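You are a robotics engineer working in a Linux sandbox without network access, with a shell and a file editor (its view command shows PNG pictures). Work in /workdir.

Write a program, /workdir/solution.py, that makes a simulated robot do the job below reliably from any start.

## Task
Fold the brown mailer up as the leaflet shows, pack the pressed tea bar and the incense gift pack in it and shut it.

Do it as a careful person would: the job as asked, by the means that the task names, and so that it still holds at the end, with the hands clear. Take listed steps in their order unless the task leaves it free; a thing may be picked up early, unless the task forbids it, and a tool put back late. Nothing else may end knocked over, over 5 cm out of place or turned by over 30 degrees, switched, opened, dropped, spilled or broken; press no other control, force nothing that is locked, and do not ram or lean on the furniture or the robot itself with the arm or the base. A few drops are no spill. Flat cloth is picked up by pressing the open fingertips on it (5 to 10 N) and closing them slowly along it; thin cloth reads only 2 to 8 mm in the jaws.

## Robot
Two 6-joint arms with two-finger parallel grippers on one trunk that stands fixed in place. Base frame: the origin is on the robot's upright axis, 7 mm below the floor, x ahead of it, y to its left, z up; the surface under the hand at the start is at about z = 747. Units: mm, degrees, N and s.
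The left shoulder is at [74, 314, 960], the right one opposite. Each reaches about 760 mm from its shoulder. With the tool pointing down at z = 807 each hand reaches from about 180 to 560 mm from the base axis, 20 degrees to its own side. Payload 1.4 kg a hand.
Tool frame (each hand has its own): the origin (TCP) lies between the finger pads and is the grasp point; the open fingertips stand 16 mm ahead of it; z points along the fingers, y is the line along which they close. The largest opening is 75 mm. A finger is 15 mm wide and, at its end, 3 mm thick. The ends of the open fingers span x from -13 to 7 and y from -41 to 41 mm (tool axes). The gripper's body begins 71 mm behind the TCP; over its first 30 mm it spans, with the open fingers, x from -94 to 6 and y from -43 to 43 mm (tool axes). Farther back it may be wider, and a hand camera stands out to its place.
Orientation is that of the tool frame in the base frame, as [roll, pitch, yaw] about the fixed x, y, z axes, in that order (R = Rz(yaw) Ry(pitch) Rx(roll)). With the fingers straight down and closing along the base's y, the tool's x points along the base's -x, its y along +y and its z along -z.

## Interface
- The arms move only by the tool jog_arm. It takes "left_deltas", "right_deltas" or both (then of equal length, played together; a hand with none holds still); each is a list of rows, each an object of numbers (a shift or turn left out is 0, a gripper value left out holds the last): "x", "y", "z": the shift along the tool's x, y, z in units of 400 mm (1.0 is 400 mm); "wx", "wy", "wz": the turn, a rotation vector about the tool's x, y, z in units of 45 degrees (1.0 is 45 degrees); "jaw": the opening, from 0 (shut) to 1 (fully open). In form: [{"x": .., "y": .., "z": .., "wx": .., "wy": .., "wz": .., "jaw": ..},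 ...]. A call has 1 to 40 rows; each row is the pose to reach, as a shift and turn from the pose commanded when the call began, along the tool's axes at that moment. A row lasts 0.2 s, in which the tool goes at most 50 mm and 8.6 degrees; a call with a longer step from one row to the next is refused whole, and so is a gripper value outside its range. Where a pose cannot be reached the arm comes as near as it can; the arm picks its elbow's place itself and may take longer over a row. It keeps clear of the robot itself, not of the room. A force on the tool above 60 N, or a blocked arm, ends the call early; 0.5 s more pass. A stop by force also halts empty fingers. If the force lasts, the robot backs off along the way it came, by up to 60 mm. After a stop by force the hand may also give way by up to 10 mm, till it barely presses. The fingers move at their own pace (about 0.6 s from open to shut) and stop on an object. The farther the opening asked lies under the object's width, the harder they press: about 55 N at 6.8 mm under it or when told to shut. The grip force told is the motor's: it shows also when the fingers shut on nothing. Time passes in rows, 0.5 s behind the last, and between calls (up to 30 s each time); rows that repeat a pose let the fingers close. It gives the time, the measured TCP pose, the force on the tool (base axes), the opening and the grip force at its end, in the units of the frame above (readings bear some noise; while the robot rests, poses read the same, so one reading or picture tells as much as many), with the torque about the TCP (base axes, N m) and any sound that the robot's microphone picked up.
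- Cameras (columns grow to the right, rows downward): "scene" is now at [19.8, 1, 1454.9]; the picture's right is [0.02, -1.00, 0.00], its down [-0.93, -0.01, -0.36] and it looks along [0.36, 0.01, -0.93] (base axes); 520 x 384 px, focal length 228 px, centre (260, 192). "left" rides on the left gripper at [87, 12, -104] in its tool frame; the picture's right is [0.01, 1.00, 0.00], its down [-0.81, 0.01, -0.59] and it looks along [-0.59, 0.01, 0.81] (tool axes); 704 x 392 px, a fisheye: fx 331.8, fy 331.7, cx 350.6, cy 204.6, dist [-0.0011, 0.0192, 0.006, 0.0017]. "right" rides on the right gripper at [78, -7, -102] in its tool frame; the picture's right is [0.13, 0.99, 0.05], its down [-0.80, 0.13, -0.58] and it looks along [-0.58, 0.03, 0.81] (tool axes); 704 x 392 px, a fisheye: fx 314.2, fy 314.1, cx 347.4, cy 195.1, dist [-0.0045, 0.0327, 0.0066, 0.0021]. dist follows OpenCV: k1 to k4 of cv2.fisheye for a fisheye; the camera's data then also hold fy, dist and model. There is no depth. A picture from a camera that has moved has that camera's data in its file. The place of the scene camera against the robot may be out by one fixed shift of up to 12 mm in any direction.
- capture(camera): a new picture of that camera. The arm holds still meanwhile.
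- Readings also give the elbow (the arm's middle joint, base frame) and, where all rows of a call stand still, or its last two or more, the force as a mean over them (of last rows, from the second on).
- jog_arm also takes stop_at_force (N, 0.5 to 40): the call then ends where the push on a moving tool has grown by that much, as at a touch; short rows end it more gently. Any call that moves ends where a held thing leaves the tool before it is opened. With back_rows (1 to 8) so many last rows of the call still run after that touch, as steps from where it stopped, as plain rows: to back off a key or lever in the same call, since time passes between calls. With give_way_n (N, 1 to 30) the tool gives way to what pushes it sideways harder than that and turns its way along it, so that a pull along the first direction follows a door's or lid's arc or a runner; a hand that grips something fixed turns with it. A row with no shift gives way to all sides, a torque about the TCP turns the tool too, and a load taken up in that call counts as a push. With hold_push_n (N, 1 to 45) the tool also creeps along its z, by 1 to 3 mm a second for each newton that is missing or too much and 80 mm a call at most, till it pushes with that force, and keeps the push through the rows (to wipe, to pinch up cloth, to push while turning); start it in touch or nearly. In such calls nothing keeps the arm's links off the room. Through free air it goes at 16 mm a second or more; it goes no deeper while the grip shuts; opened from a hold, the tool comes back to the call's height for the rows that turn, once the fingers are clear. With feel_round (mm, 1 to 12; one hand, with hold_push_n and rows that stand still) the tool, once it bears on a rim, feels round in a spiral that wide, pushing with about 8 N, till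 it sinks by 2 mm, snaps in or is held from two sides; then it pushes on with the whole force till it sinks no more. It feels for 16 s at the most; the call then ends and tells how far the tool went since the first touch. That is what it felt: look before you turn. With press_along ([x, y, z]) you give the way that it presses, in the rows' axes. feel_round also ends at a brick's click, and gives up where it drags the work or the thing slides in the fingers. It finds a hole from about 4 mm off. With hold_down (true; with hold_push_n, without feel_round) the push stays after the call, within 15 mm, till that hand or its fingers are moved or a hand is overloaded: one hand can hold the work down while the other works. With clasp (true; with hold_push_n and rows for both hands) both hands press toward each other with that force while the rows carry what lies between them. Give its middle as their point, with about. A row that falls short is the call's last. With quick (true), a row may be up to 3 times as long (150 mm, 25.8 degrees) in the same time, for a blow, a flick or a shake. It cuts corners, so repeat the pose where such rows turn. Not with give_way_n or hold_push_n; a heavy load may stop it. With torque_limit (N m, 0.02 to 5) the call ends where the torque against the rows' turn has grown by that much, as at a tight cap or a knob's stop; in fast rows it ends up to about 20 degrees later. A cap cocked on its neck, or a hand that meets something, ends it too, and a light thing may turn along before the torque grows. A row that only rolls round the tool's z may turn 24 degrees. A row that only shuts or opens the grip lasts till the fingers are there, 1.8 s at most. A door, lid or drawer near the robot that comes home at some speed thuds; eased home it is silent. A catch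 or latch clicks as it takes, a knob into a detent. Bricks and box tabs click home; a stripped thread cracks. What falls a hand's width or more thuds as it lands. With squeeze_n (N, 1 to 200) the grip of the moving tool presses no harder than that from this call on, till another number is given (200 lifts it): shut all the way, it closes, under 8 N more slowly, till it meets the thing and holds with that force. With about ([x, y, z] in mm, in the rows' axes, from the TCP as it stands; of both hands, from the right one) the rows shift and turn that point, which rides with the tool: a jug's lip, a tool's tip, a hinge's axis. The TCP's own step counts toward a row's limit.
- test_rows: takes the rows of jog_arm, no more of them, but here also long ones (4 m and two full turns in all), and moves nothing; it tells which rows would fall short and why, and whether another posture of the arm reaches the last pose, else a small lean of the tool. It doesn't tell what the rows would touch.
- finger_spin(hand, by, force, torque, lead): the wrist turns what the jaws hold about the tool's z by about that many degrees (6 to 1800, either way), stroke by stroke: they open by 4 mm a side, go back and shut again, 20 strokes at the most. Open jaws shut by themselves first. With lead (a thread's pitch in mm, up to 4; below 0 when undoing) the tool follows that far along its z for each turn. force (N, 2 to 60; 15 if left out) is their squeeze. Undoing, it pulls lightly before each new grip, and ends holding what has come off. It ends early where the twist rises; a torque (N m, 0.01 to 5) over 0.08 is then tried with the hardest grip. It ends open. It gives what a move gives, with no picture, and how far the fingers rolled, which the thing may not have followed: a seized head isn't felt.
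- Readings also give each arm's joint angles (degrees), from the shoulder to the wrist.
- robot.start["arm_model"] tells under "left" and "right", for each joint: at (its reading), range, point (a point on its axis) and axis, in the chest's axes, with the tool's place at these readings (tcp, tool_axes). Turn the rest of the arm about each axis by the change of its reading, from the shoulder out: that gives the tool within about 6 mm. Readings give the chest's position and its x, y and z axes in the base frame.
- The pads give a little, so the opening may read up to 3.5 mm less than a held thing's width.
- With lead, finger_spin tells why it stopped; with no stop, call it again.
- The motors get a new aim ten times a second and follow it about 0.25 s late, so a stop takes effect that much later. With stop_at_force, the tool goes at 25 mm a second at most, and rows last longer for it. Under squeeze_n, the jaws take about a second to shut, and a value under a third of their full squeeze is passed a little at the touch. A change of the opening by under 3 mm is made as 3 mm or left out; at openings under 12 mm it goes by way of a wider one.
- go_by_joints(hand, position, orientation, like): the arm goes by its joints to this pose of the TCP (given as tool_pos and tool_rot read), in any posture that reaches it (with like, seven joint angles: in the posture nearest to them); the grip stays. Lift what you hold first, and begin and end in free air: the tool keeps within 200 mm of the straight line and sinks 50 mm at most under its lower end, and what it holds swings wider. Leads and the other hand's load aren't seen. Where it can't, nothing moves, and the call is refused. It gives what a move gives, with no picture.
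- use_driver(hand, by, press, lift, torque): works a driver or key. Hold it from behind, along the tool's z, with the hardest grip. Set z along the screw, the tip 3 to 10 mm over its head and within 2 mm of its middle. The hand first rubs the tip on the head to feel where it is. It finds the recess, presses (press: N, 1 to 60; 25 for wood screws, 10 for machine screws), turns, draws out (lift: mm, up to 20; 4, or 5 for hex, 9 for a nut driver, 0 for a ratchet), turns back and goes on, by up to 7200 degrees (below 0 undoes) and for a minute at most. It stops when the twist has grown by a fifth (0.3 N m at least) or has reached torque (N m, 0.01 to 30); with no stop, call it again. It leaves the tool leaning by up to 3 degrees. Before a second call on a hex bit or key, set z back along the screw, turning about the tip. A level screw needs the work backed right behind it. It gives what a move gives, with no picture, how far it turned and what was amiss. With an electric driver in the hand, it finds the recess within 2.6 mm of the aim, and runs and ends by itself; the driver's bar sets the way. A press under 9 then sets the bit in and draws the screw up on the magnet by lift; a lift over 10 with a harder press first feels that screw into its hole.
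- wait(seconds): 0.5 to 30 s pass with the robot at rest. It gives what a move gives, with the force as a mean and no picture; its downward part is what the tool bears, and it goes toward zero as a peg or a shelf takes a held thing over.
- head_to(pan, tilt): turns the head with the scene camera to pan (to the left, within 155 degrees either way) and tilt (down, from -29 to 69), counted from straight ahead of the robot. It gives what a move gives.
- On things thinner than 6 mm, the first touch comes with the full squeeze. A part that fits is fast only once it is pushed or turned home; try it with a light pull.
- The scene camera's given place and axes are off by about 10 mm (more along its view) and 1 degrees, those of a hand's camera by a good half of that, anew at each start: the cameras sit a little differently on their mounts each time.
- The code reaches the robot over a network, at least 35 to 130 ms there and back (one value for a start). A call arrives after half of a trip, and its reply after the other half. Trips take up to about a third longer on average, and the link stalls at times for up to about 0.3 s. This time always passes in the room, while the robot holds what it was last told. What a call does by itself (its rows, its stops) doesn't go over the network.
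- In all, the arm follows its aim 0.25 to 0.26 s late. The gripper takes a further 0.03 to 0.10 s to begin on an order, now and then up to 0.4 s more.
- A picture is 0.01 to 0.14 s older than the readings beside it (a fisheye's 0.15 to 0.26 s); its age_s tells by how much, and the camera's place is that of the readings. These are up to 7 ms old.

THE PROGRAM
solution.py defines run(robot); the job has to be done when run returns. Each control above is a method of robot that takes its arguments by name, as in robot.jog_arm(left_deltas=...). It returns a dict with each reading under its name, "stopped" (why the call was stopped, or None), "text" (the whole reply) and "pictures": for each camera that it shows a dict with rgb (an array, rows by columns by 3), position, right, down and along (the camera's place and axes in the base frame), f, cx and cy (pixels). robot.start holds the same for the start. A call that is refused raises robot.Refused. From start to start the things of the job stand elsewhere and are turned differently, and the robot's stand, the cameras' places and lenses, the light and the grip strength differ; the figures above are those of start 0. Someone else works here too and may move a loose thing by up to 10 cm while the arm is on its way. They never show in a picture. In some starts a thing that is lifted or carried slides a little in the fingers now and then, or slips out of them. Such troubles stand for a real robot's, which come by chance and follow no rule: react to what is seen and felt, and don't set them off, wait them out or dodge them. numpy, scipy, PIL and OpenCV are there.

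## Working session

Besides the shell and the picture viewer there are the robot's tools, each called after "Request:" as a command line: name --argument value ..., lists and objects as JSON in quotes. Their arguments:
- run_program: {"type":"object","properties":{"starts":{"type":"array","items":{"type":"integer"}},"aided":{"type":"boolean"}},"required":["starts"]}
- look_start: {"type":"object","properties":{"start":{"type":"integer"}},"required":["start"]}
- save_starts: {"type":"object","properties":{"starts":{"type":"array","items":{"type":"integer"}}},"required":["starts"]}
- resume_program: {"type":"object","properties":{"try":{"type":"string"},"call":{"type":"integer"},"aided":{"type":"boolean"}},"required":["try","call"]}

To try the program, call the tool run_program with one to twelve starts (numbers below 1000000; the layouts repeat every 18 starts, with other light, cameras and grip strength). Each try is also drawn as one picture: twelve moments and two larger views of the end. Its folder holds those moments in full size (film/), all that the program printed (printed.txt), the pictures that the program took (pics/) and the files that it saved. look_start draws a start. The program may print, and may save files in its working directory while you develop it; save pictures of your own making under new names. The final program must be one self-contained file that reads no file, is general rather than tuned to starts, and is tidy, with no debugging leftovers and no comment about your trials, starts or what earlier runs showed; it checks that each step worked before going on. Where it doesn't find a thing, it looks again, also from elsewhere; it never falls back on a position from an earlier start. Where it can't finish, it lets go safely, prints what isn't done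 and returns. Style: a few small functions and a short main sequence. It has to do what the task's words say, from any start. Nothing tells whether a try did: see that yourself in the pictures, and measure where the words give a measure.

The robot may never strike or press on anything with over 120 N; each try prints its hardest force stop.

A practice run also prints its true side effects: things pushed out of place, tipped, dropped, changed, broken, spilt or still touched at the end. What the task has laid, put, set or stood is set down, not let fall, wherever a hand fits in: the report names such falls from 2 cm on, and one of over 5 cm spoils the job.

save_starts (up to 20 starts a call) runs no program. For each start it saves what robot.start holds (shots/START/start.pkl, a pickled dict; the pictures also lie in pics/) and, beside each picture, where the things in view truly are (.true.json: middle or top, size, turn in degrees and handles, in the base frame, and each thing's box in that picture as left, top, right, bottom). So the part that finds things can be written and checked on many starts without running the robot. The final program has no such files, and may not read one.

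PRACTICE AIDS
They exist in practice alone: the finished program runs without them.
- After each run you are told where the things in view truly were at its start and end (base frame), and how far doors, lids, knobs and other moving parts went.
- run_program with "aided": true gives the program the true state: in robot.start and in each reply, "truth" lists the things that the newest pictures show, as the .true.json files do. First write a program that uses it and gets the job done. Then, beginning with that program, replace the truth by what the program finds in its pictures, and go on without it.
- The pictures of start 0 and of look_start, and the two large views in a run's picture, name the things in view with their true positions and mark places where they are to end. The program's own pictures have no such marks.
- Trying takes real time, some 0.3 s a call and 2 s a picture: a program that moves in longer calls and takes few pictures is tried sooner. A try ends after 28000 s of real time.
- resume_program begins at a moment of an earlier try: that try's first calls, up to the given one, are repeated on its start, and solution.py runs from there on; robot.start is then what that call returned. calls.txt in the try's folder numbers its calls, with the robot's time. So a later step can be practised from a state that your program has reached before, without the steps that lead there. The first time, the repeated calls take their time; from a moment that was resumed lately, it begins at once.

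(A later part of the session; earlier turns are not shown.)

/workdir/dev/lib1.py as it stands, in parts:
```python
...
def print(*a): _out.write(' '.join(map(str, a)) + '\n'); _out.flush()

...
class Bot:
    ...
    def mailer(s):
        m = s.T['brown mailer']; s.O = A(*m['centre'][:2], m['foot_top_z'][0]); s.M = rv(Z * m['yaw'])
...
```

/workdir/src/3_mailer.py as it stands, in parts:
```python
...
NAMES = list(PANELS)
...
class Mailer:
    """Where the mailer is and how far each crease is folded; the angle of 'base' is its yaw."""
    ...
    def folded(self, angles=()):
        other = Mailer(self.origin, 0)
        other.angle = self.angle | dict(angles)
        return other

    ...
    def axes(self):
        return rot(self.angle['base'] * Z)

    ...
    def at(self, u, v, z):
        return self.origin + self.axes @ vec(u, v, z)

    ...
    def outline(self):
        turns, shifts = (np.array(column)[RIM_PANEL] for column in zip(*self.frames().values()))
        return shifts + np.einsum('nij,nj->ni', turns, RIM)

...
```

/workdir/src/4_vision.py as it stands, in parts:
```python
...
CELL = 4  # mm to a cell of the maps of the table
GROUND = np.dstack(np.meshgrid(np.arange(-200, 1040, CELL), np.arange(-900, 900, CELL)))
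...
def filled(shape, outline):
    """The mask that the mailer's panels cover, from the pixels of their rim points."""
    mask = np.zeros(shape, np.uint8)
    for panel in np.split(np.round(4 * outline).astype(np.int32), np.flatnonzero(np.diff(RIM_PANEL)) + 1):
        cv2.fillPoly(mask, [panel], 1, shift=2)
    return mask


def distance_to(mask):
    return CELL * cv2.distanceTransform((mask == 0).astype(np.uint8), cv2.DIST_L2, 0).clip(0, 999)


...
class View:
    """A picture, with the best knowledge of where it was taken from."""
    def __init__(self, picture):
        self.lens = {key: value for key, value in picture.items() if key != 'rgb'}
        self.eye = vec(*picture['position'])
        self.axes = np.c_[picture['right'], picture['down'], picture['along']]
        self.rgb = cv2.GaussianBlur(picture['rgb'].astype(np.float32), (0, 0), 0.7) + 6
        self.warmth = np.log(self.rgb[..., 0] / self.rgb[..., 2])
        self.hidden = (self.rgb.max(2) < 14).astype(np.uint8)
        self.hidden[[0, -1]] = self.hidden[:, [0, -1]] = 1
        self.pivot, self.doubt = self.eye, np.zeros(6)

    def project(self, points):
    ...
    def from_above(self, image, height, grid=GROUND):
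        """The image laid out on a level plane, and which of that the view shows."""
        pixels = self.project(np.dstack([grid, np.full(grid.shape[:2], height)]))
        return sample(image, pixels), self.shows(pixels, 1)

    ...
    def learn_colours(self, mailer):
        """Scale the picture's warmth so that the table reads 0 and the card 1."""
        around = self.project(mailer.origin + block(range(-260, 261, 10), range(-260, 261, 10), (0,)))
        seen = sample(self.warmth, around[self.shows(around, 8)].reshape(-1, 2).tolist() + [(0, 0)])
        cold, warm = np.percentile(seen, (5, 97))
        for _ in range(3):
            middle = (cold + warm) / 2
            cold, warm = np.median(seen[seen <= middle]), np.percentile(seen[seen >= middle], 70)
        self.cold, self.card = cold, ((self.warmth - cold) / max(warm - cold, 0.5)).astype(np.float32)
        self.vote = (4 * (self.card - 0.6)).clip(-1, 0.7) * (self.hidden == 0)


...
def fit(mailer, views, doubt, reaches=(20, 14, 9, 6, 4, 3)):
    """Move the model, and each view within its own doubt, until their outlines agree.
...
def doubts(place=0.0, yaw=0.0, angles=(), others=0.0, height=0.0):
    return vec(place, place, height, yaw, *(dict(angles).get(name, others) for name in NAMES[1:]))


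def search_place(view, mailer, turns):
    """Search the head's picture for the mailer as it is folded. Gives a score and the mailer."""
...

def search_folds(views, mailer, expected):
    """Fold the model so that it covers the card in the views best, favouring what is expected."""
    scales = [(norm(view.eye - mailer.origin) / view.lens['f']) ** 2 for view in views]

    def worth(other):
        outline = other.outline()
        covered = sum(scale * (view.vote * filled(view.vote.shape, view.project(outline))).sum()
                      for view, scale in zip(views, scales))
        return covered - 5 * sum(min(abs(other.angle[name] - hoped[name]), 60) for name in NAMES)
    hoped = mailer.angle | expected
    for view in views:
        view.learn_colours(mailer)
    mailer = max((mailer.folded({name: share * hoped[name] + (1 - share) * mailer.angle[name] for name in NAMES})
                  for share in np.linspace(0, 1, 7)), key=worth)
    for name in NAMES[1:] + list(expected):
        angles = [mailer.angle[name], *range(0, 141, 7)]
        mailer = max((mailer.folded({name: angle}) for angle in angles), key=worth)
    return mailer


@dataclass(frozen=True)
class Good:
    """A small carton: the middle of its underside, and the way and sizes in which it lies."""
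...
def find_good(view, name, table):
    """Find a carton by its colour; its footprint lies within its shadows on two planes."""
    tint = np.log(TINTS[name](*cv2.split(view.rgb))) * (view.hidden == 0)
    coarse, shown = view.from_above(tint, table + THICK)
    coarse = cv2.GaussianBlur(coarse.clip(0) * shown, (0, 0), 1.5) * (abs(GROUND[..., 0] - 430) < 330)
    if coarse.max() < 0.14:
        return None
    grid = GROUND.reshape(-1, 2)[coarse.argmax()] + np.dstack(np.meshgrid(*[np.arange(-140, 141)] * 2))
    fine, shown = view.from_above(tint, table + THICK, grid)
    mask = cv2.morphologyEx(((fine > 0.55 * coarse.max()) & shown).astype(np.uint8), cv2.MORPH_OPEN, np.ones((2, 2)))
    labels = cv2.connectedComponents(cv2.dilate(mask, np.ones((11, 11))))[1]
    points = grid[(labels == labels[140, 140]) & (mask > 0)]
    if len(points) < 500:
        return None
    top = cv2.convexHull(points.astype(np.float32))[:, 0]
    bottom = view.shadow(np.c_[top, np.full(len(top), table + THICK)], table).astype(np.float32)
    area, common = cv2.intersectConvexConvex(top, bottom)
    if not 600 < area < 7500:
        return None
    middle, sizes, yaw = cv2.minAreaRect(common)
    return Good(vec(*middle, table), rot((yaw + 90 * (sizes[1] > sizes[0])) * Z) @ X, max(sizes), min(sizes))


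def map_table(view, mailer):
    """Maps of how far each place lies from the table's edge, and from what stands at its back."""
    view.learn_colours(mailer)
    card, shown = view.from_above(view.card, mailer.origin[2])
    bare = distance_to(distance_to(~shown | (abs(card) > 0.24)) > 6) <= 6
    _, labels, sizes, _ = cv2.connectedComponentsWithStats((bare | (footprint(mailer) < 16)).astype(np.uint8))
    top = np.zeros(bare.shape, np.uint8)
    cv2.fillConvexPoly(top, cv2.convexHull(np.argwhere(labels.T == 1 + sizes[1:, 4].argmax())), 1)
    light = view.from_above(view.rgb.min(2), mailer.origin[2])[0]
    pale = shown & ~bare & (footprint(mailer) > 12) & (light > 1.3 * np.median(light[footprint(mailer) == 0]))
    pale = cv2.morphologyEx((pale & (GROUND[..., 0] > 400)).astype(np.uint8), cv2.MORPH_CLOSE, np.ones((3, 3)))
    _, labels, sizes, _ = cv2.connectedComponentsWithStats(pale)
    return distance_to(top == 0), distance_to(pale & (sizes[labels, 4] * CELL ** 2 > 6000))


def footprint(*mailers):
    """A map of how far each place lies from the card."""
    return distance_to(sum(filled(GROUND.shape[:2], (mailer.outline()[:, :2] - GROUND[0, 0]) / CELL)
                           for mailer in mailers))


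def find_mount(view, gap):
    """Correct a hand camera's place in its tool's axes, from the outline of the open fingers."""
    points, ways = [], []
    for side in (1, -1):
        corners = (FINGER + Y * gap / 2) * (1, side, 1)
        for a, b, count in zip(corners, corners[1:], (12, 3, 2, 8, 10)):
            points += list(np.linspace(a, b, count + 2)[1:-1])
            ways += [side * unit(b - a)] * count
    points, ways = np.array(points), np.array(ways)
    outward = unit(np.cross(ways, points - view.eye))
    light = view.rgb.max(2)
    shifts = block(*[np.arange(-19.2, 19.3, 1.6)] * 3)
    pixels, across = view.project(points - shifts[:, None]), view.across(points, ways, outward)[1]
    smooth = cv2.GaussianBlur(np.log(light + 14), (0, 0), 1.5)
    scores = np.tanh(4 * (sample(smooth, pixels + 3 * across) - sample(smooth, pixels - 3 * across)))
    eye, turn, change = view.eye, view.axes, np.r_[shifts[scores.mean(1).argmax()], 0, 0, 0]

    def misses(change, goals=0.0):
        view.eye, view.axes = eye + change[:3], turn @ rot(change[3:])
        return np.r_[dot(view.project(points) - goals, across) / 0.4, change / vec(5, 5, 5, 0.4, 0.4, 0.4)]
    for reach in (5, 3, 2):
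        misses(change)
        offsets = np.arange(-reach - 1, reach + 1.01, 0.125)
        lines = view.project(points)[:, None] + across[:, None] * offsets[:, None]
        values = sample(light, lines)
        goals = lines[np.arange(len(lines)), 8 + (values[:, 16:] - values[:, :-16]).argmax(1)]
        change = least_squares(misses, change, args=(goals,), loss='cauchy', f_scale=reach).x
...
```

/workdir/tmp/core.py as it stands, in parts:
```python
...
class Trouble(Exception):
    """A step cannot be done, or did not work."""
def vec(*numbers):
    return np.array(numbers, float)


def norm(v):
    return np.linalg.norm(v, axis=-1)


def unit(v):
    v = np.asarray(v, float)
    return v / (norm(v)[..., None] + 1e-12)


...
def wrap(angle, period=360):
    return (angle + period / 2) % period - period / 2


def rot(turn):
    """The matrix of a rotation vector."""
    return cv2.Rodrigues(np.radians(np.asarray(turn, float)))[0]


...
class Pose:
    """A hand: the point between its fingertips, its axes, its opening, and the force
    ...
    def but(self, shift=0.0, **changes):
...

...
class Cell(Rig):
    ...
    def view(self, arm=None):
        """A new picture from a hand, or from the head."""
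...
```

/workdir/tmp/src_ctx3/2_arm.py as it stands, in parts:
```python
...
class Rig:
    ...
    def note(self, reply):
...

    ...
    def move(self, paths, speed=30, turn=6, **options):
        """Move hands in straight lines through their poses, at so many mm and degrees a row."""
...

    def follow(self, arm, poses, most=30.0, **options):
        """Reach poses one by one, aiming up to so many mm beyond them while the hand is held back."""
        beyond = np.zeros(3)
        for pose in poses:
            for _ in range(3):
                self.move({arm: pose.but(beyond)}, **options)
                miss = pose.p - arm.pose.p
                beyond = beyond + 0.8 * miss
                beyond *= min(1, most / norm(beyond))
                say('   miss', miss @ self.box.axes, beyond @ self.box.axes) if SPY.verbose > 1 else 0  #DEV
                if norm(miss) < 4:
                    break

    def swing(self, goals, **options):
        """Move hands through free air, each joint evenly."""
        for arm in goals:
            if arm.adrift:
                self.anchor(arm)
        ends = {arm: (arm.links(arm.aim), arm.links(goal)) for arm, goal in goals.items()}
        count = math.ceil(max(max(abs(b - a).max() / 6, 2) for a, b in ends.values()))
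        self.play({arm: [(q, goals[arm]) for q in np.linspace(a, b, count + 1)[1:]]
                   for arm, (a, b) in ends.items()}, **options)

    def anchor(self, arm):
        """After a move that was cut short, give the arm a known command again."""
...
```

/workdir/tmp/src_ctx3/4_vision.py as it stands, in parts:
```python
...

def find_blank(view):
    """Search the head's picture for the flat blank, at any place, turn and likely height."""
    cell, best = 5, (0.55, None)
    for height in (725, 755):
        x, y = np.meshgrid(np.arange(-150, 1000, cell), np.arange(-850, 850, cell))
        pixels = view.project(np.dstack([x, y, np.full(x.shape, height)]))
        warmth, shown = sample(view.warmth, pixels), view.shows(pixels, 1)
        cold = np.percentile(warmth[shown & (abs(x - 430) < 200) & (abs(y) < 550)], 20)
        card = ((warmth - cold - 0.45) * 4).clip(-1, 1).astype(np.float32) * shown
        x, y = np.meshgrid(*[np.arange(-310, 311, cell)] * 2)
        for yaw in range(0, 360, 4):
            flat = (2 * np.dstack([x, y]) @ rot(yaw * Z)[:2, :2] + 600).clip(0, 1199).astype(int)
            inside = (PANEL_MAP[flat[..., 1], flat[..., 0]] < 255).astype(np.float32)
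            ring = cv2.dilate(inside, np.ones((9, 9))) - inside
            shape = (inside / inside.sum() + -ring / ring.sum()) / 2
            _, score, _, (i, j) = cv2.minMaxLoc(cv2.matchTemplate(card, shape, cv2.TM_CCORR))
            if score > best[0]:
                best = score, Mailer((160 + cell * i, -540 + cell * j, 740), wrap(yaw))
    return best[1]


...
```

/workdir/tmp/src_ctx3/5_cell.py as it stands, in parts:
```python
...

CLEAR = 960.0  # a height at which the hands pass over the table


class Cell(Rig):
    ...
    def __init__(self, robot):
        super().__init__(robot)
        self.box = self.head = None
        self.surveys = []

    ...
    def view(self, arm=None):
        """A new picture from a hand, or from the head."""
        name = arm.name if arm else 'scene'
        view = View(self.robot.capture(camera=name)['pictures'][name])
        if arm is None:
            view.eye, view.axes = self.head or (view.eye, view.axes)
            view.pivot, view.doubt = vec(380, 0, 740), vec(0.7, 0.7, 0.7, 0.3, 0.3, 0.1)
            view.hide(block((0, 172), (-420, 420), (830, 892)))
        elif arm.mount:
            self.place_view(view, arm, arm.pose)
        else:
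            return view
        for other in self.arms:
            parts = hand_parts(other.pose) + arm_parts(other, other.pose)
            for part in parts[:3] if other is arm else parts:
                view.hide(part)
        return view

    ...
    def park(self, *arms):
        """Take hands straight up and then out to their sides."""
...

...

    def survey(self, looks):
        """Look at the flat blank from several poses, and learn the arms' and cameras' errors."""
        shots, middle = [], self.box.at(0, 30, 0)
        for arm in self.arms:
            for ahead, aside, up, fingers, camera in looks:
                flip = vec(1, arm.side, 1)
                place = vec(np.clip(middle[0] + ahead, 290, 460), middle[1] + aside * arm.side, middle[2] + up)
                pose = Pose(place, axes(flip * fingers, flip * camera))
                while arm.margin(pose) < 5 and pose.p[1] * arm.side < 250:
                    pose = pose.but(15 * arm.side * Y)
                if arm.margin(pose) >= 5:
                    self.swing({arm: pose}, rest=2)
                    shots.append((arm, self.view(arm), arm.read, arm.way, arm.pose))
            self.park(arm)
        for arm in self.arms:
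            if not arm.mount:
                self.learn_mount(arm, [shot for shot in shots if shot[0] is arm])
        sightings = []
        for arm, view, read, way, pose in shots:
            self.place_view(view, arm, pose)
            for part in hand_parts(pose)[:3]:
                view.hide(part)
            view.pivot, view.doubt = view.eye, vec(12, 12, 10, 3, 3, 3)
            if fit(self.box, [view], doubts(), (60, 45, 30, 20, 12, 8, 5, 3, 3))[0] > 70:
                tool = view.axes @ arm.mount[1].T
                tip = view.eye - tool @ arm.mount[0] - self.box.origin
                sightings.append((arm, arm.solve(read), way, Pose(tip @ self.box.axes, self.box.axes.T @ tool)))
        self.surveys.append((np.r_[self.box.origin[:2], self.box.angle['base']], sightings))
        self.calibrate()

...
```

```bash
cd /workdir && python3 - <<'E'
s=open('src/4_vision.py').read()
s=s.replace('''@dataclass(frozen=True)
class Good''','''def missing(view, mailer):
    """The area (mm2) in which the view shows the table where the model has card."""
    view.learn_colours(mailer)
    scale = norm(view.eye - mailer.origin) / view.lens['f']
    inside = cv2.erode(filled(view.card.shape, view.project(mailer.outline())), np.ones((1 + 2 * round(6 / scale),) * 2))
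    return scale ** 2 * np.sum(inside & (view.card < 0.25) & (view.hidden == 0))


def estimate(views, mailer, expected, turns):
    """The mailer as the head's and the hands' views show it, or None where they don't agree."""
    _, found = max((search_place(views[0], mailer.folded(folds), turns) for folds in ({}, expected)),
                   key=lambda each: each[0])
    guesses, results = [mailer], []
    if norm(found.origin - mailer.origin) > 9 or abs(wrap(found.angle['base'] - mailer.angle['base'])) > 3:
        guesses.append(found.folded(mailer.angle | {'base': found.angle['base']}))
    for guess in guesses:
        hoped = {name: angle for name, angle in (mailer.angle | expected).items() if name != 'base'}
        for reaches in ((30, 20, 14, 9, 6), (14, 9, 6, 4, 3)):
            guess = search_folds(views, guess, hoped)
            count, _ = fit(guess, views, doubts(8, 3, others=4), reaches)
        results.append((count, guess))
    count, best = max(results, key=lambda each: each[0])
    best.quality = count, [round(missing(view, best)) for view in views]  #DEV
    return best if count > 200 and missing(views[0], best) < 2500 else None


@dataclass(frozen=True)
class Good''')
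s=s.replace("for name in NAMES[1:] + list(expected):","for name in NAMES[1:]:")
s=s.replace("np.argwhere(labels.T == 1 + sizes[1:, 4].argmax())","np.argwhere((bare & (labels == 1 + sizes[1:, 4].argmax())).T)")
s=s.replace("* (abs(GROUND[..., 0] - 430) < 330)","* (abs(GROUND - (430, 0)) < (330, 750)).all(2)")
open('src/4_vision.py','w').write(s)
E
./mk t15 043 tuck; cat > tmp/m4.py <<'E'
import sys,time; sys.path[:0]=['dev','tmp']
from geo import *
def sn(n): return {'front': 'F', 'back': 'B', 'lid': 'Lid', 'tuck': 'Tk', 'base': 'yaw'}[n] if isinstance(n, str) else 'LR'[n[1] > 0] + ''.join(w[0] for w in n[0].split())
def views_of(f):
    out=[]
    for lens,eye,ax,piv,d,h,raw in f['views']:
        v=View(lens|{'rgb':raw}); v.eye,v.axes,v.pivot,v.doubt=eye,ax,piv,d; v.hidden=np.unpackbits(h)[:v.hidden.size].reshape(v.hidden.shape); out.append(v)
    return out
if __name__=='__main__':
 rng=np.random.default_rng(0)
 for d in sorted(glob.glob('runs/0[234]*/log.pkl')):
    try: F=pickle.load(open(d,'rb'))[1]
    except Exception: continue
    for f in F:
        if len(f['views'])!=3: continue
        b=Mailer(f['before'][0],0); b.angle=dict(f['before'][1])
        t=time.time(); e=estimate(views_of(f),b,{},range(-40,41,4)); 
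        if e is None: print(d[5:8],f['n'],'none'); continue
        print(d[5:8],f['n'],e.quality,e.origin[:2]-f['T']['centre'][:2],'%.1f'%wrap(e.angle['base']-f['T']['yaw']),' '.join('%s:%.0f>%.0f(%.0f)'%(sn(n),b.angle[n],e.angle[n],a) for n,a in f['truth'].items() if abs(e.angle[n]-a)>6 or abs(b.angle[n]-a)>20),'%.1fs'%(time.time()-t))
E
time python3 tmp/m4.py
```

```text
resume 043_start17 372
023 72 (845, [0, 0, 0]) [-7.5 -0.4] 0.2 F:68>20(19) 1.0s
024 62 (847, [0, 0, 0]) [-8.1 -1.1] -0.3 F:68>18(18) 1.0s
024 71 (847, [0, 0, 0]) [-8.4 -1.1] -0.3  1.0s
024 80 (837, [0, 0, 0]) [-8.4 -1.2] -0.3  1.0s
024 89 (846, [0, 0, 0]) [-8.4 -1.1] -0.3  1.0s
024 98 (837, [0, 0, 0]) [-8.4 -1.2] -0.3  1.0s
024 107 (840, [0, 0, 0]) [-7.6 -1.1] -0.3  1.0s
024 116 (844, [0, 0, 0]) [-7.5 -1.2] -0.3  1.0s
025 57 (801, [0, 0, 0]) [-8.2 -0.6] -0.1 F:68>15(12) 1.8s
025 66 (800, [0, 0, 0]) [-8.2 -0.8] -0.1  1.0s
025 75 (800, [0, 0, 0]) [-8.2 -0.7] -0.1  1.0s
025 84 (798, [0, 0, 0]) [-8.2 -0.8] -0.0  1.0s
025 93 (803, [0, 0, 0]) [-8.3 -0.7] -0.1  1.0s
025 102 (801, [0, 0, 0]) [-8.2 -0.7] -0.1  1.0s
025 111 (799, [0, 0, 0]) [-8.3 -0.7] -0.1  1.0s
026 71 (908, [0, 0, 0]) [-8.8 -1.2] -0.0  1.8s
027 70 (1028, [0, 0, 0]) [-8.2 -1.4] -0.0  0.9s
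027 80 (726, [0, 0, 0]) [-7.9 -2.1] 0.2  0.9s
027 90 (715, [0, 0, 0]) [-7.5 -1.6] 0.8  1.0s
027 129 (522, [0, 2116, 0]) [-7.7 -0.4] 0.1 Li:0>7(-0) Tk:15>22(30) 1.0s
028 112 (710, [0, 0, 0]) [-7.9 -1.4] 0.7  1.0s
028 145 (497, [0, 1713, 0]) [-9.2  1.3] 0.1 Lt:-0>14(-0) 1.8s
028 156 (903, [0, 0, 0]) [-7.2 -0.9] 0.4 Tk:10>2(10) 1.0s
028 166 (713, [0, 0, 0]) [-8.3 -1.6] 0.1  1.0s
029 225 (748, [0, 0, 0]) [-6.6 -1. ] -0.1 Ri:88>77(63) Rt:88>0(15) Ro:88>55(52) Rfe:88>91(83) Tk:10>-0(10) 1.0s
030 122 (586, [0, 511, 0]) [-7.3 -2.9] -0.0 Lo:0>20(0) B:82>40(42) 1.8s
030 132 (595, [0, 507, 2]) [-6.8 -2.5] -0.0 Lo:0>12(0) Lt:-0>7(-0) Li:-0>7(-0) 1.8s
030 141 (595, [0, 524, 4]) [-8.4  1.6] -0.6 Lo:0>21(0) Lt:-0>7(-0) Lbe:1>7(1) 1.8s
030 151 (920, [0, 0, 0]) [-7.  -0.2] 0.1  1.0s
030 161 (861, [0, 0, 0]) [-8.3 -0.8] 0.2  0.9s
031 137 (515, [0, 1586, 0]) [-7.8 -1. ] 0.6 Lt:-0>7(-0) Rfe:0>17(-7) 1.0s
031 148 (904, [0, 0, 0]) [-7.4 -0.3] 0.2  1.0s
031 158 (821, [0, 0, 0]) [-8.2 -1.3] 0.2  1.0s
032 257 (787, [0, 0, 0]) [-8.3 -1.6] 0.1 Ri:88>87(71) Rt:88>13(31) Lfe:-7>-1(90) Ro:88>55(52) Lbe:-1>89(86) Rbe:88>77(84) 1.0s
033 231 (725, [0, 0, 0]) [-7.8 -1. ] -0.1  1.0s
033 265 (839, [0, 0, 0]) [-8. -1.] 0.2 Ri:88>88(43) Rt:88>1(50) Ro:88>57(51) Rbe:88>91(84) B:70>77(85) Lw:0>7(0) 1.0s
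034 231 (724, [0, 0, 0]) [-7.8 -1. ] -0.1  0.9s
035 231 (725, [0, 0, 0]) [-7.8 -1. ] -0.1  0.9s
035 268 (845, [0, 0, 0]) [-7.7 -1.7] -0.0 Ri:88>88(109) Rt:88>88(69) 1.8s
038 231 (730, [0, 0, 0]) [-7.8 -1.1] -0.0  1.0s
038 264 (871, [0, 0, 0]) [-7.9 -1.2] 0.2 Ri:88>88(102) Rt:88>88(77) 1.8s
040 283 (782, [0, 0, 0]) [-7.7 -1.4] -0.1  1.0s
042 319 (833, [0, 0, 0]) [-7.7 -1.3] 0.4  1.8s
042 358 (826, [0, 0, 0]) [-8.6 -2.6] 0.3 Lw:85>1(0) Rw:85>-2(-1) 1.0s
042 369 (444, [0, 194, 0]) [-8.1  0.3] 0.5 Ri:88>-1(87) Lt:90>21(93) Lfe:90>77(90) Li:89>56(86) B:91>108(91) Lw:0>45(-6) Lid:12>16(42) Tk:12>-13(-25) 1.9s
042 378 (325, [650, 1613, 4792]) [ 19.2 -31. ] 0.5 Lo:90>38(90) Ro:90>119(90) Li:86>126(86) Rfe:90>98(90) Lbe:90>-0(90) Rbe:90>115(90) F:89>134(89) B:91>67(89) Lw:-6>35(-6) Lid:42>43(16) Tk:-25>-18(-24) Rw:-4>143(-5) 1.8s
042 388 (600, [0, 819, 0]) [-6.6 -0.2] -0.1 Lo:90>28(90) Lt:93>14(93) Lfe:90>0(90) Li:86>56(86) 1.8s
042 398 (598, [966, 900, 6]) [-8.1 -1.1] -0.2 Lo:90>14(90) Lt:93>0(93) Li:86>42(86) 1.8s
042 408 (711, [0, 754, 0]) [-8.2 -0.3] -0.0  1.0s
043 357 (787, [0, 0, 0]) [-8.1 -1.9] 0.2  1.0s
real	1m0.159s
user	1m14.409s
sys	0m0.448s
```

```bash
cd /workdir && python3 - <<'E'
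s=open('src/4_vision.py').read()
a=s.index('def search_folds'); b=s.index('def missing')
s=s[:a]+'''def search_folds(views, mailer, expected):
    """Fold the model so that it covers the card in the views best, favouring what is expected."""
    scales = [(norm(view.eye - mailer.origin) / view.lens['f']) ** 2 for view in views]

    def worth(other):
        outline = other.outline()
        covered = sum(scale * (view.vote * filled(view.vote.shape, view.project(outline))).sum()
                      for view, scale in zip(views, scales))
        return covered - 5 * sum(min(abs(other.angle[name] - angle), 60) for name, angle in expected.items())
    for view in views:
        view.learn_colours(mailer)
    mailer = max((mailer.folded({name: share * angle + (1 - share) * mailer.angle[name]
                                 for name, angle in expected.items()}) for share in np.linspace(0, 1, 7)), key=worth)
    for name in expected:
        angles = [mailer.angle[name], *range(-7, 141, 7)]
        mailer = max((mailer.folded({name: angle}) for angle in angles), key=worth)
    return mailer


'''+s[b:]
s=s.replace('''    guesses, results = [mailer], []
''','''    expected = {name: mailer.angle[name] for name in ('lid', 'tuck')} | expected
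    guesses, results = [mailer], []
''').replace('''        hoped = {name: angle for name, angle in (mailer.angle | expected).items() if name != 'base'}
''','').replace('search_folds(views, guess, hoped)','search_folds(views, guess, expected)')
s=s.replace('''        self.pivot, self.doubt = self.eye, np.zeros(6)
''','''        self.on_table = np.ones_like(self.hidden)
        self.pivot, self.doubt = self.eye, np.zeros(6)
''').replace("(4 * (self.card - 0.6)).clip(-1, 0.7) * (self.hidden == 0)","(4 * (self.card - 0.6)).clip(-1, np.float32(0.7) * self.on_table) * (self.hidden == 0)")
a=s.index('def map_table'); b=s.index('def find_mount')
s=s[:a]+'''def footprint(*mailers):
    """A map of how far each place lies from the card."""
    return distance_to(sum(filled(GROUND.shape[:2], (mailer.outline()[:, :2] - GROUND[0, 0]) / CELL)
                           for mailer in mailers))


class Table:
    """The free table top: its outline, and maps of the distances to its edge and to the leaflet."""

    def __init__(self, view, mailer):
        view.learn_colours(mailer)
        height, apart = mailer.origin[2], footprint(mailer)
        (card, shown), (light, _) = (view.from_above(image, height) for image in (view.card, view.rgb.min(2)))
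        bare = distance_to(distance_to(~shown | (abs(card) > 0.24)) > 6) <= 6
        _, labels, sizes, _ = cv2.connectedComponentsWithStats(np.uint8(bare | (apart < 16)))
        hull = cv2.convexHull(np.argwhere((bare & (labels == 1 + sizes[1:, 4].argmax())).T))
        top = cv2.fillConvexPoly(np.zeros(bare.shape, np.uint8), hull, 1)
        pale = shown & ~bare & (apart > 12) & (GROUND[..., 0] > 400) & (light > 1.3 * np.median(light[apart == 0]))
        pale = cv2.morphologyEx(np.uint8(pale), cv2.MORPH_CLOSE, np.ones((3, 3)))
        _, labels, sizes, _ = cv2.connectedComponentsWithStats(pale)
        self.to_edge, self.to_leaflet = distance_to(top == 0), distance_to(pale & (sizes[labels, 4] > 400))
        contours, _ = cv2.findContours(top & (self.to_leaflet > 8), cv2.RETR_EXTERNAL, cv2.CHAIN_APPROX_NONE)
        outline = GROUND[0, 0] + CELL * max(contours, key=cv2.contourArea)[:, 0]
        self.outline = np.c_[outline, np.full(len(outline), height)]

    def place_near(self, ideal, *needs):
        """The place nearest to the ideal one that best meets needs of (distance map, distance)."""
        short = sum((least - distances).clip(0) for distances, least in needs)
        return GROUND.reshape(-1, 2)[(norm(GROUND - ideal) + 8 * short).argmin()].astype(float)


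'''+s[b:]
open('src/4_vision.py','w').write(s)

s=open('src/5_cell.py').read()
s=s.replace('''        self.box = self.head = None
''','''        self.box, self.head, self.table = Mailer((400, 0, 740), 0), None, None
''')
s=s.replace('''        for other in self.arms:
            parts = hand''','''        if self.table:
            view.on_table = cv2.fillPoly(0 * view.on_table, [view.project(self.table.outline).astype(np.int32)], 1)
        for other in self.arms:
            parts = hand''')
a=s.index('    def find_blank'); b=s.index('    def survey')
s=s[:a]+'''    def back_off(self):
        """After a mishap, let go and draw both hands back along their fingers."""
        for arm in self.arms:
            try:
                pose = arm.aim.but(push=np.zeros(6), gap=min(arm.read.gap + 8, 75))
                away = 70 * (pose.p[2] < CLEAR - 40) * unit(Z - 2 * pose.R[:, 2])
                self.move({arm: [pose.but(Z), pose.but(away + Z)]}, speed=12, squeeze_n=200)
            except (Trouble, self.robot.Refused):
                self.anchor(arm)

    def approach(self, goals):
        """Swing hands near the mailer, and make sure that it still lies where it lay."""
        self.swing(goals)
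        if missing(self.view(), self.box) > 2500:
            raise Trouble('the mailer has moved')

    def look(self, expected=()):
        """See where the mailer lies and how it is folded, from other places where that fails."""
        for ahead, aside, up, turns in ((10, 280, 150, 40), (-50, 310, 210, 180), (40, 340, 180, 180)):
            x, y, z = self.box.at(0, 20, up)
            self.swing({arm: Pose(vec(np.clip(x, 330, 440) + ahead, y + aside * arm.side, z),
                                  rot(-15 * arm.side * X) @ axes(-Z, arm.side * Y)) for arm in self.arms}, rest=2)
            views = [self.view(), *map(self.view, self.arms)]
            seen = estimate(views, self.box, dict(expected), range(-turns, turns + 1, 4))
            if seen:
                self.box = seen
                return
        raise Trouble('the mailer cannot be made out')

    def find_blank(self):
        """Find the flat blank with the head, turning it where that fails. Gives how far it has moved."""
        for pan in (None, -25, 25):
            if pan:
                self.note(self.robot.head_to(pan=pan, tilt=HEAD_TILT))
                self.head = None
            view, before = self.view(), self.box.outline()
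            score, found = search_place(view, self.box, range(-180, 180, 4))
            if score > 0.42:
                fit(found, [view], doubts(20, 5, height=0 if self.head else 15))
                self.box = found
                return norm(view.project(before) - view.project(found.outline())).max() * 800 / view.lens['f']
        raise Trouble('the flat blank is not in sight')

'''+s[b:]
s=s.replace('''            self.park(arm)
        for arm in self.arms:
            if not arm.mount:''','''            self.park(arm)
        if self.find_blank() > 12:
            return self.survey(looks)
        for arm in self.arms:
            if not arm.mount:''')
s=s.replace("the hands pass over the table\n","the hands pass over the table\nHEAD_TILT = 62\n")
open('src/5_cell.py','w').write(s)

s=open('src/2_arm.py').read()
a=s.index('    def follow'); b=s.index('    def swing')
s=s[:a]+s[b:]
open('src/2_arm.py','w').write(s)
E
cat runs/042*/out.txt | head -40; sed -n 1,40p runs/038*/out.txt
```

```text
  pic 0 l
293 r[168.5 -19.4 100.6] F[-1  0  0] g40.1/0 | Li=2 Lt=2 Rt=91 Lo=3 Ro=90 Ri=89 Lfe=90 Lbe=87 F=90 M(416, -1, 738, -92, 2)
294 r[ 79.  -19.4  72.7] F[1 0 1] g40.1/0 | B=91 M(416, -1, 737, -92, 1)
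295 r[ 81.5 -24.   57.6] F[ 1 -1 22] g40.1/0 | Rt=92 Lo=5 M(416, -1, 736, -92, 1)
  pic 1 s
311 l[-168.2  -17.2  102.4] F[0 1 0] g40.3/0 | Lt=77 Lo=90 Lfe=90 Li=102 Lbe=90 M(416, -1, 735, -92, 0)
312 l[-78.7 -20.6  73. ] F[0 0 2] g40.3/0 | 
313 l[-80.  -24.7  59.3] F[ 0  0 21] g40.3/0 | Lt=91 Li=90 heard: click, click
  fit 758 origin [408.8  -2.5 730.7] err [-7.2 -1.5] 0.5 | yaw=-91 F=90 B=91 Tk=12 Rfe=90 Rbe=90 Ro=90 Rt=91 Ri=89 Lfe=88 Lbe=88 Lo=89 Lt=88 Li=88 | true F=90 B=91 Tk=12 Rfe=90 Rbe=90 Ro=90 Rt=91 Ri=88 Lfe=90 Lbe=90 Lo=90 Lt=90 Li=90
  pics 2
MARK tray 320 t 786.1 | true F=90 B=91 Tk=12 Rfe=90 Rbe=90 Ro=90 Rt=91 Ri=88 Lfe=90 Lbe=90 Lo=90 Lt=90 Li=90
324 r[197.1  84.3 122.8] F[-1 -5 -1] g0.0/44 | Lo=90 Rt=91 Tk=12
325 r[124.   84.  121.2] F[0 3 0] g0.0/45 | 
326 r[123.6  41.2 123.8] F[1 5 0] g0.0/44 | Rw=12 Lid=9
327 r[110.7  34.2 130.2] F[1 6 1] g0.0/44 | Rw=13 Lid=15 M(416, -2, 735, -92, 0)
328 r[ 98.1  36.7 133.7] F[5 3 1] g0.0/45 | Rw=16
329 r[ 73.3  46.1 140.3] F[3 1 1] g0.0/45 | Rw=6 M(416, -1, 735, -92, 0)
330 r[ 62.4  59.8 141.3] F[ 3 -1  1] g0.0/45 | Rw=3 Lid=9
331 r[ 57.1  19.7 119.6] F[1 3 5] g0.0/44 | Rw=5 Lw=-16 Lid=32
332 r[ 59.   34.6 122.4] F[ 0 -1  2] g0.0/44 | Lw=-10 Lid=28
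333 r[ 60.7  41.  126. ] F[ 0 -1  0] g0.0/45 | Lw=-4 Lid=24
334 r[ 61.   41.1 126.4] F[-1  1  0] g0.0/44 | Lid=23
335 | 
336 r[163.8  25.8 124.5] F[-1 -1  0] g0.0/45 | Rw=2 Lid=12
341 l[-197.2   83.3  122.8] F[ 1 -6  0] g0.0/45 | Ro=90 Lo=90 M(417, -1, 735, -92, 0)
342 l[-124.2   84.   122.1] F[ 0  4 -1] g0.0/44 | 
343 l[-122.2   36.3  123.4] F[-1  4  0] g0.0/45 | Lw=6 Lid=18
344 l[-110.7   28.2  127.5] F[-2  3  0] g0.0/44 | Lw=9 Rw=-1 Lid=22 M(416, -1, 735, -92, 0)
345 l[-91.8  29.2 132. ] F[-2  4  1] g0.0/45 | Lw=8 Rw=-2 Lid=23
346 l[-69.1  35.9 137.5] F[-1 -1  1] g0.0/45 | Lw=2 Rw=0 Lid=21
347 l[-58.4  52.3 137.4] F[-2 -2  2] g0.0/44 | Lid=14
348 l[-57.7  30.1 125.1] F[-3  2  7] g0.0/45 | Lw=4 Rw=-8 Lid=27
349 l[-58.2  34.  126.3] F[-1  1  6] g0.0/44 | 
350 l[-60.6  35.1 126.2] F[ 0 -1  6] g0.0/45 | 
351 l[-66.7  42.5 122.5] F[1 1 2] g0.0/44 | Rw=-4 Lid=24
352 | 
353 l[-164.4   24.4  123.8] F[ 1 -2  1] g0.0/44 | Lw=0 Rw=-1 Lid=12
  fit 669 origin [408.9  -2.3 730.7] err [-8.1 -1.3] 0.5 | yaw=-92 F=90 B=95 Lid=5 Tk=16 Rfe=90 Rbe=90 Ro=89 Rt=91 Ri=88 Rw=85 Lfe=90 Lbe=90 Lo=89 Lt=90 Li=90 Lw=87 | true F=90 B=91 Lid=12 Tk=12 Rfe=90 Rbe=90 Ro=90 Rt=91 Ri=88 Lfe=90 Lbe=90 Lo=90 Lt=90 Li=89
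  pics 5
MARK wings 359 t 886.9 | true F=90 B=91 Lid=12 Tk=12 Rfe=90 Rbe=90 Ro=90 Rt=91 Ri=88 Lfe=90 Lbe=90 Lo=90 Lt=90 Li=89
  fit 728 origin [401.2   4.6 730.7] err [-7.8 -1.4] -0.0 | yaw=-90 F=82 B=70 Tk=13 Rfe=87 Rbe=86 Ri=11 Lfe=90 Lbe=86 | true F=82 B=70 Tk=13 Rfe=88 Rbe=84 Ri=12 Lfe=90 Lbe=87
  pics 0
233 l[-166.4    9.8  103.6] F[ 1 -1  1] g55.7/0 | Ri=12 Lbe=87 Lfe=90 Rfe=88 Rbe=84 F=82 B=70 M(409, 6, 735, -90, 0)
234 l[-76.5   5.   68.7] F[0 0 2] g55.7/0 | 
235 l[-79.6  -2.3  47.5] F[ 0 -1 20] g25.2/0 | B=90 F=87 M(410, 6, 735, -90, 0)
  pic 3 l
  pic 4 r
238 r[237.5 -11.   49.7] F[0 0 0] g0.0/44 | 
239 r[219.8  -9.1   1.9] F[7 0 2] g0.0/44 | 
240 r[114.1 -10.   99.4] F[ 1  1 -2] g0.0/44 | Ri=19 Rt=7 Ro=75 Rbe=88
241 r[102.   -8.   86.8] F[0 1 0] g35.0/0 | Ro=90 Rfe=90 Rbe=90
242 r[88.9 -5.  70.2] F[ 2 -2  4] g64.3/0 | Rt=25 Ri=29 Ro=90
243 r[79.4 -3.9 57.4] F[ 2 -3  3] g54.5/1 | Rt=53 Ri=30
244 r[79.2 -1.5 43.6] F[1 0 2] g44.9/1 | Rt=85 Ri=29
245 r[79.7 -0.5 33.1] F[ 3 -1  3] g40.3/1 | Ri=34 Rt=99 Lfe=91
246 r[85.4  0.1 25.8] F[ 2 -2  4] g28.1/1 | Ri=55 Lbe=87
247 r[86.4  0.  23.1] F[ 0 -2  7] g24.7/4 | Ri=59
248 r[89.8  0.6 24.8] F[0 1 0] g15.6/4 | Ri=100 Rt=71 Lfe=90 B=82 M(411, 6, 735, -90, 0) stopped in row 4 (right hand): the held thing left the tool; the commanded pose is now the measured one
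249 l[-76.   -2.2  53.1] F[-1 -3 21] g25.2/0 r[89.3  0.4 21.8] F[ 1 -1  6] g14.4/6 | Ri=101 Ro=90 Rt=72 Lbe=86 B=84
250 r[91.8  0.2 21.3] F[ 1 -1  5] g8.6/34 | Ri=108
  pic 5 s
252 | 
253 r[91.6 -6.5  9.7] F[0 0 0] g12.7/0 | Ri=103 Rt=76
  pic 6 r
255 r[92.6 -8.   8.9] F[ 0 -1  0] g39.6/0 | 
256 r[ 94.8  -8.3 108.1] F[ 0 -1  0] g39.6/0 | 
  pic 7 r
258 l[-73.3   6.  128.4] F[-1  0 -2] g26.4/0 | Tk=12
  fit 864 origin [402.7   5.2 730.7] err [-8.3 -0.8] 0.1 | yaw=-90 F=86 B=82 Lid=2 Tk=13 Rfe=88 Rbe=87 Ro=89 Rt=88 Ri=88 Lfe=90 Lbe=87 Lw=2 | true F=87 B=84 Tk=12 Rfe=90 Rbe=89 Ro=90 Rt=77 Ri=102 Lfe=90 Lbe=87
  pics 8
265 | 
MARK side1 265 t 666.2 | true F=87 B=84 Tk=12 Rfe=90 Rbe=89 Ro=90 Rt=77 Ri=102 Lfe=90 Lbe=87
END 265 | true F=87 B=84 Tk=12 Rfe=90 Rbe=89 Ro=90 Rt=77 Ri=102 Lfe=90 Lbe=87
```

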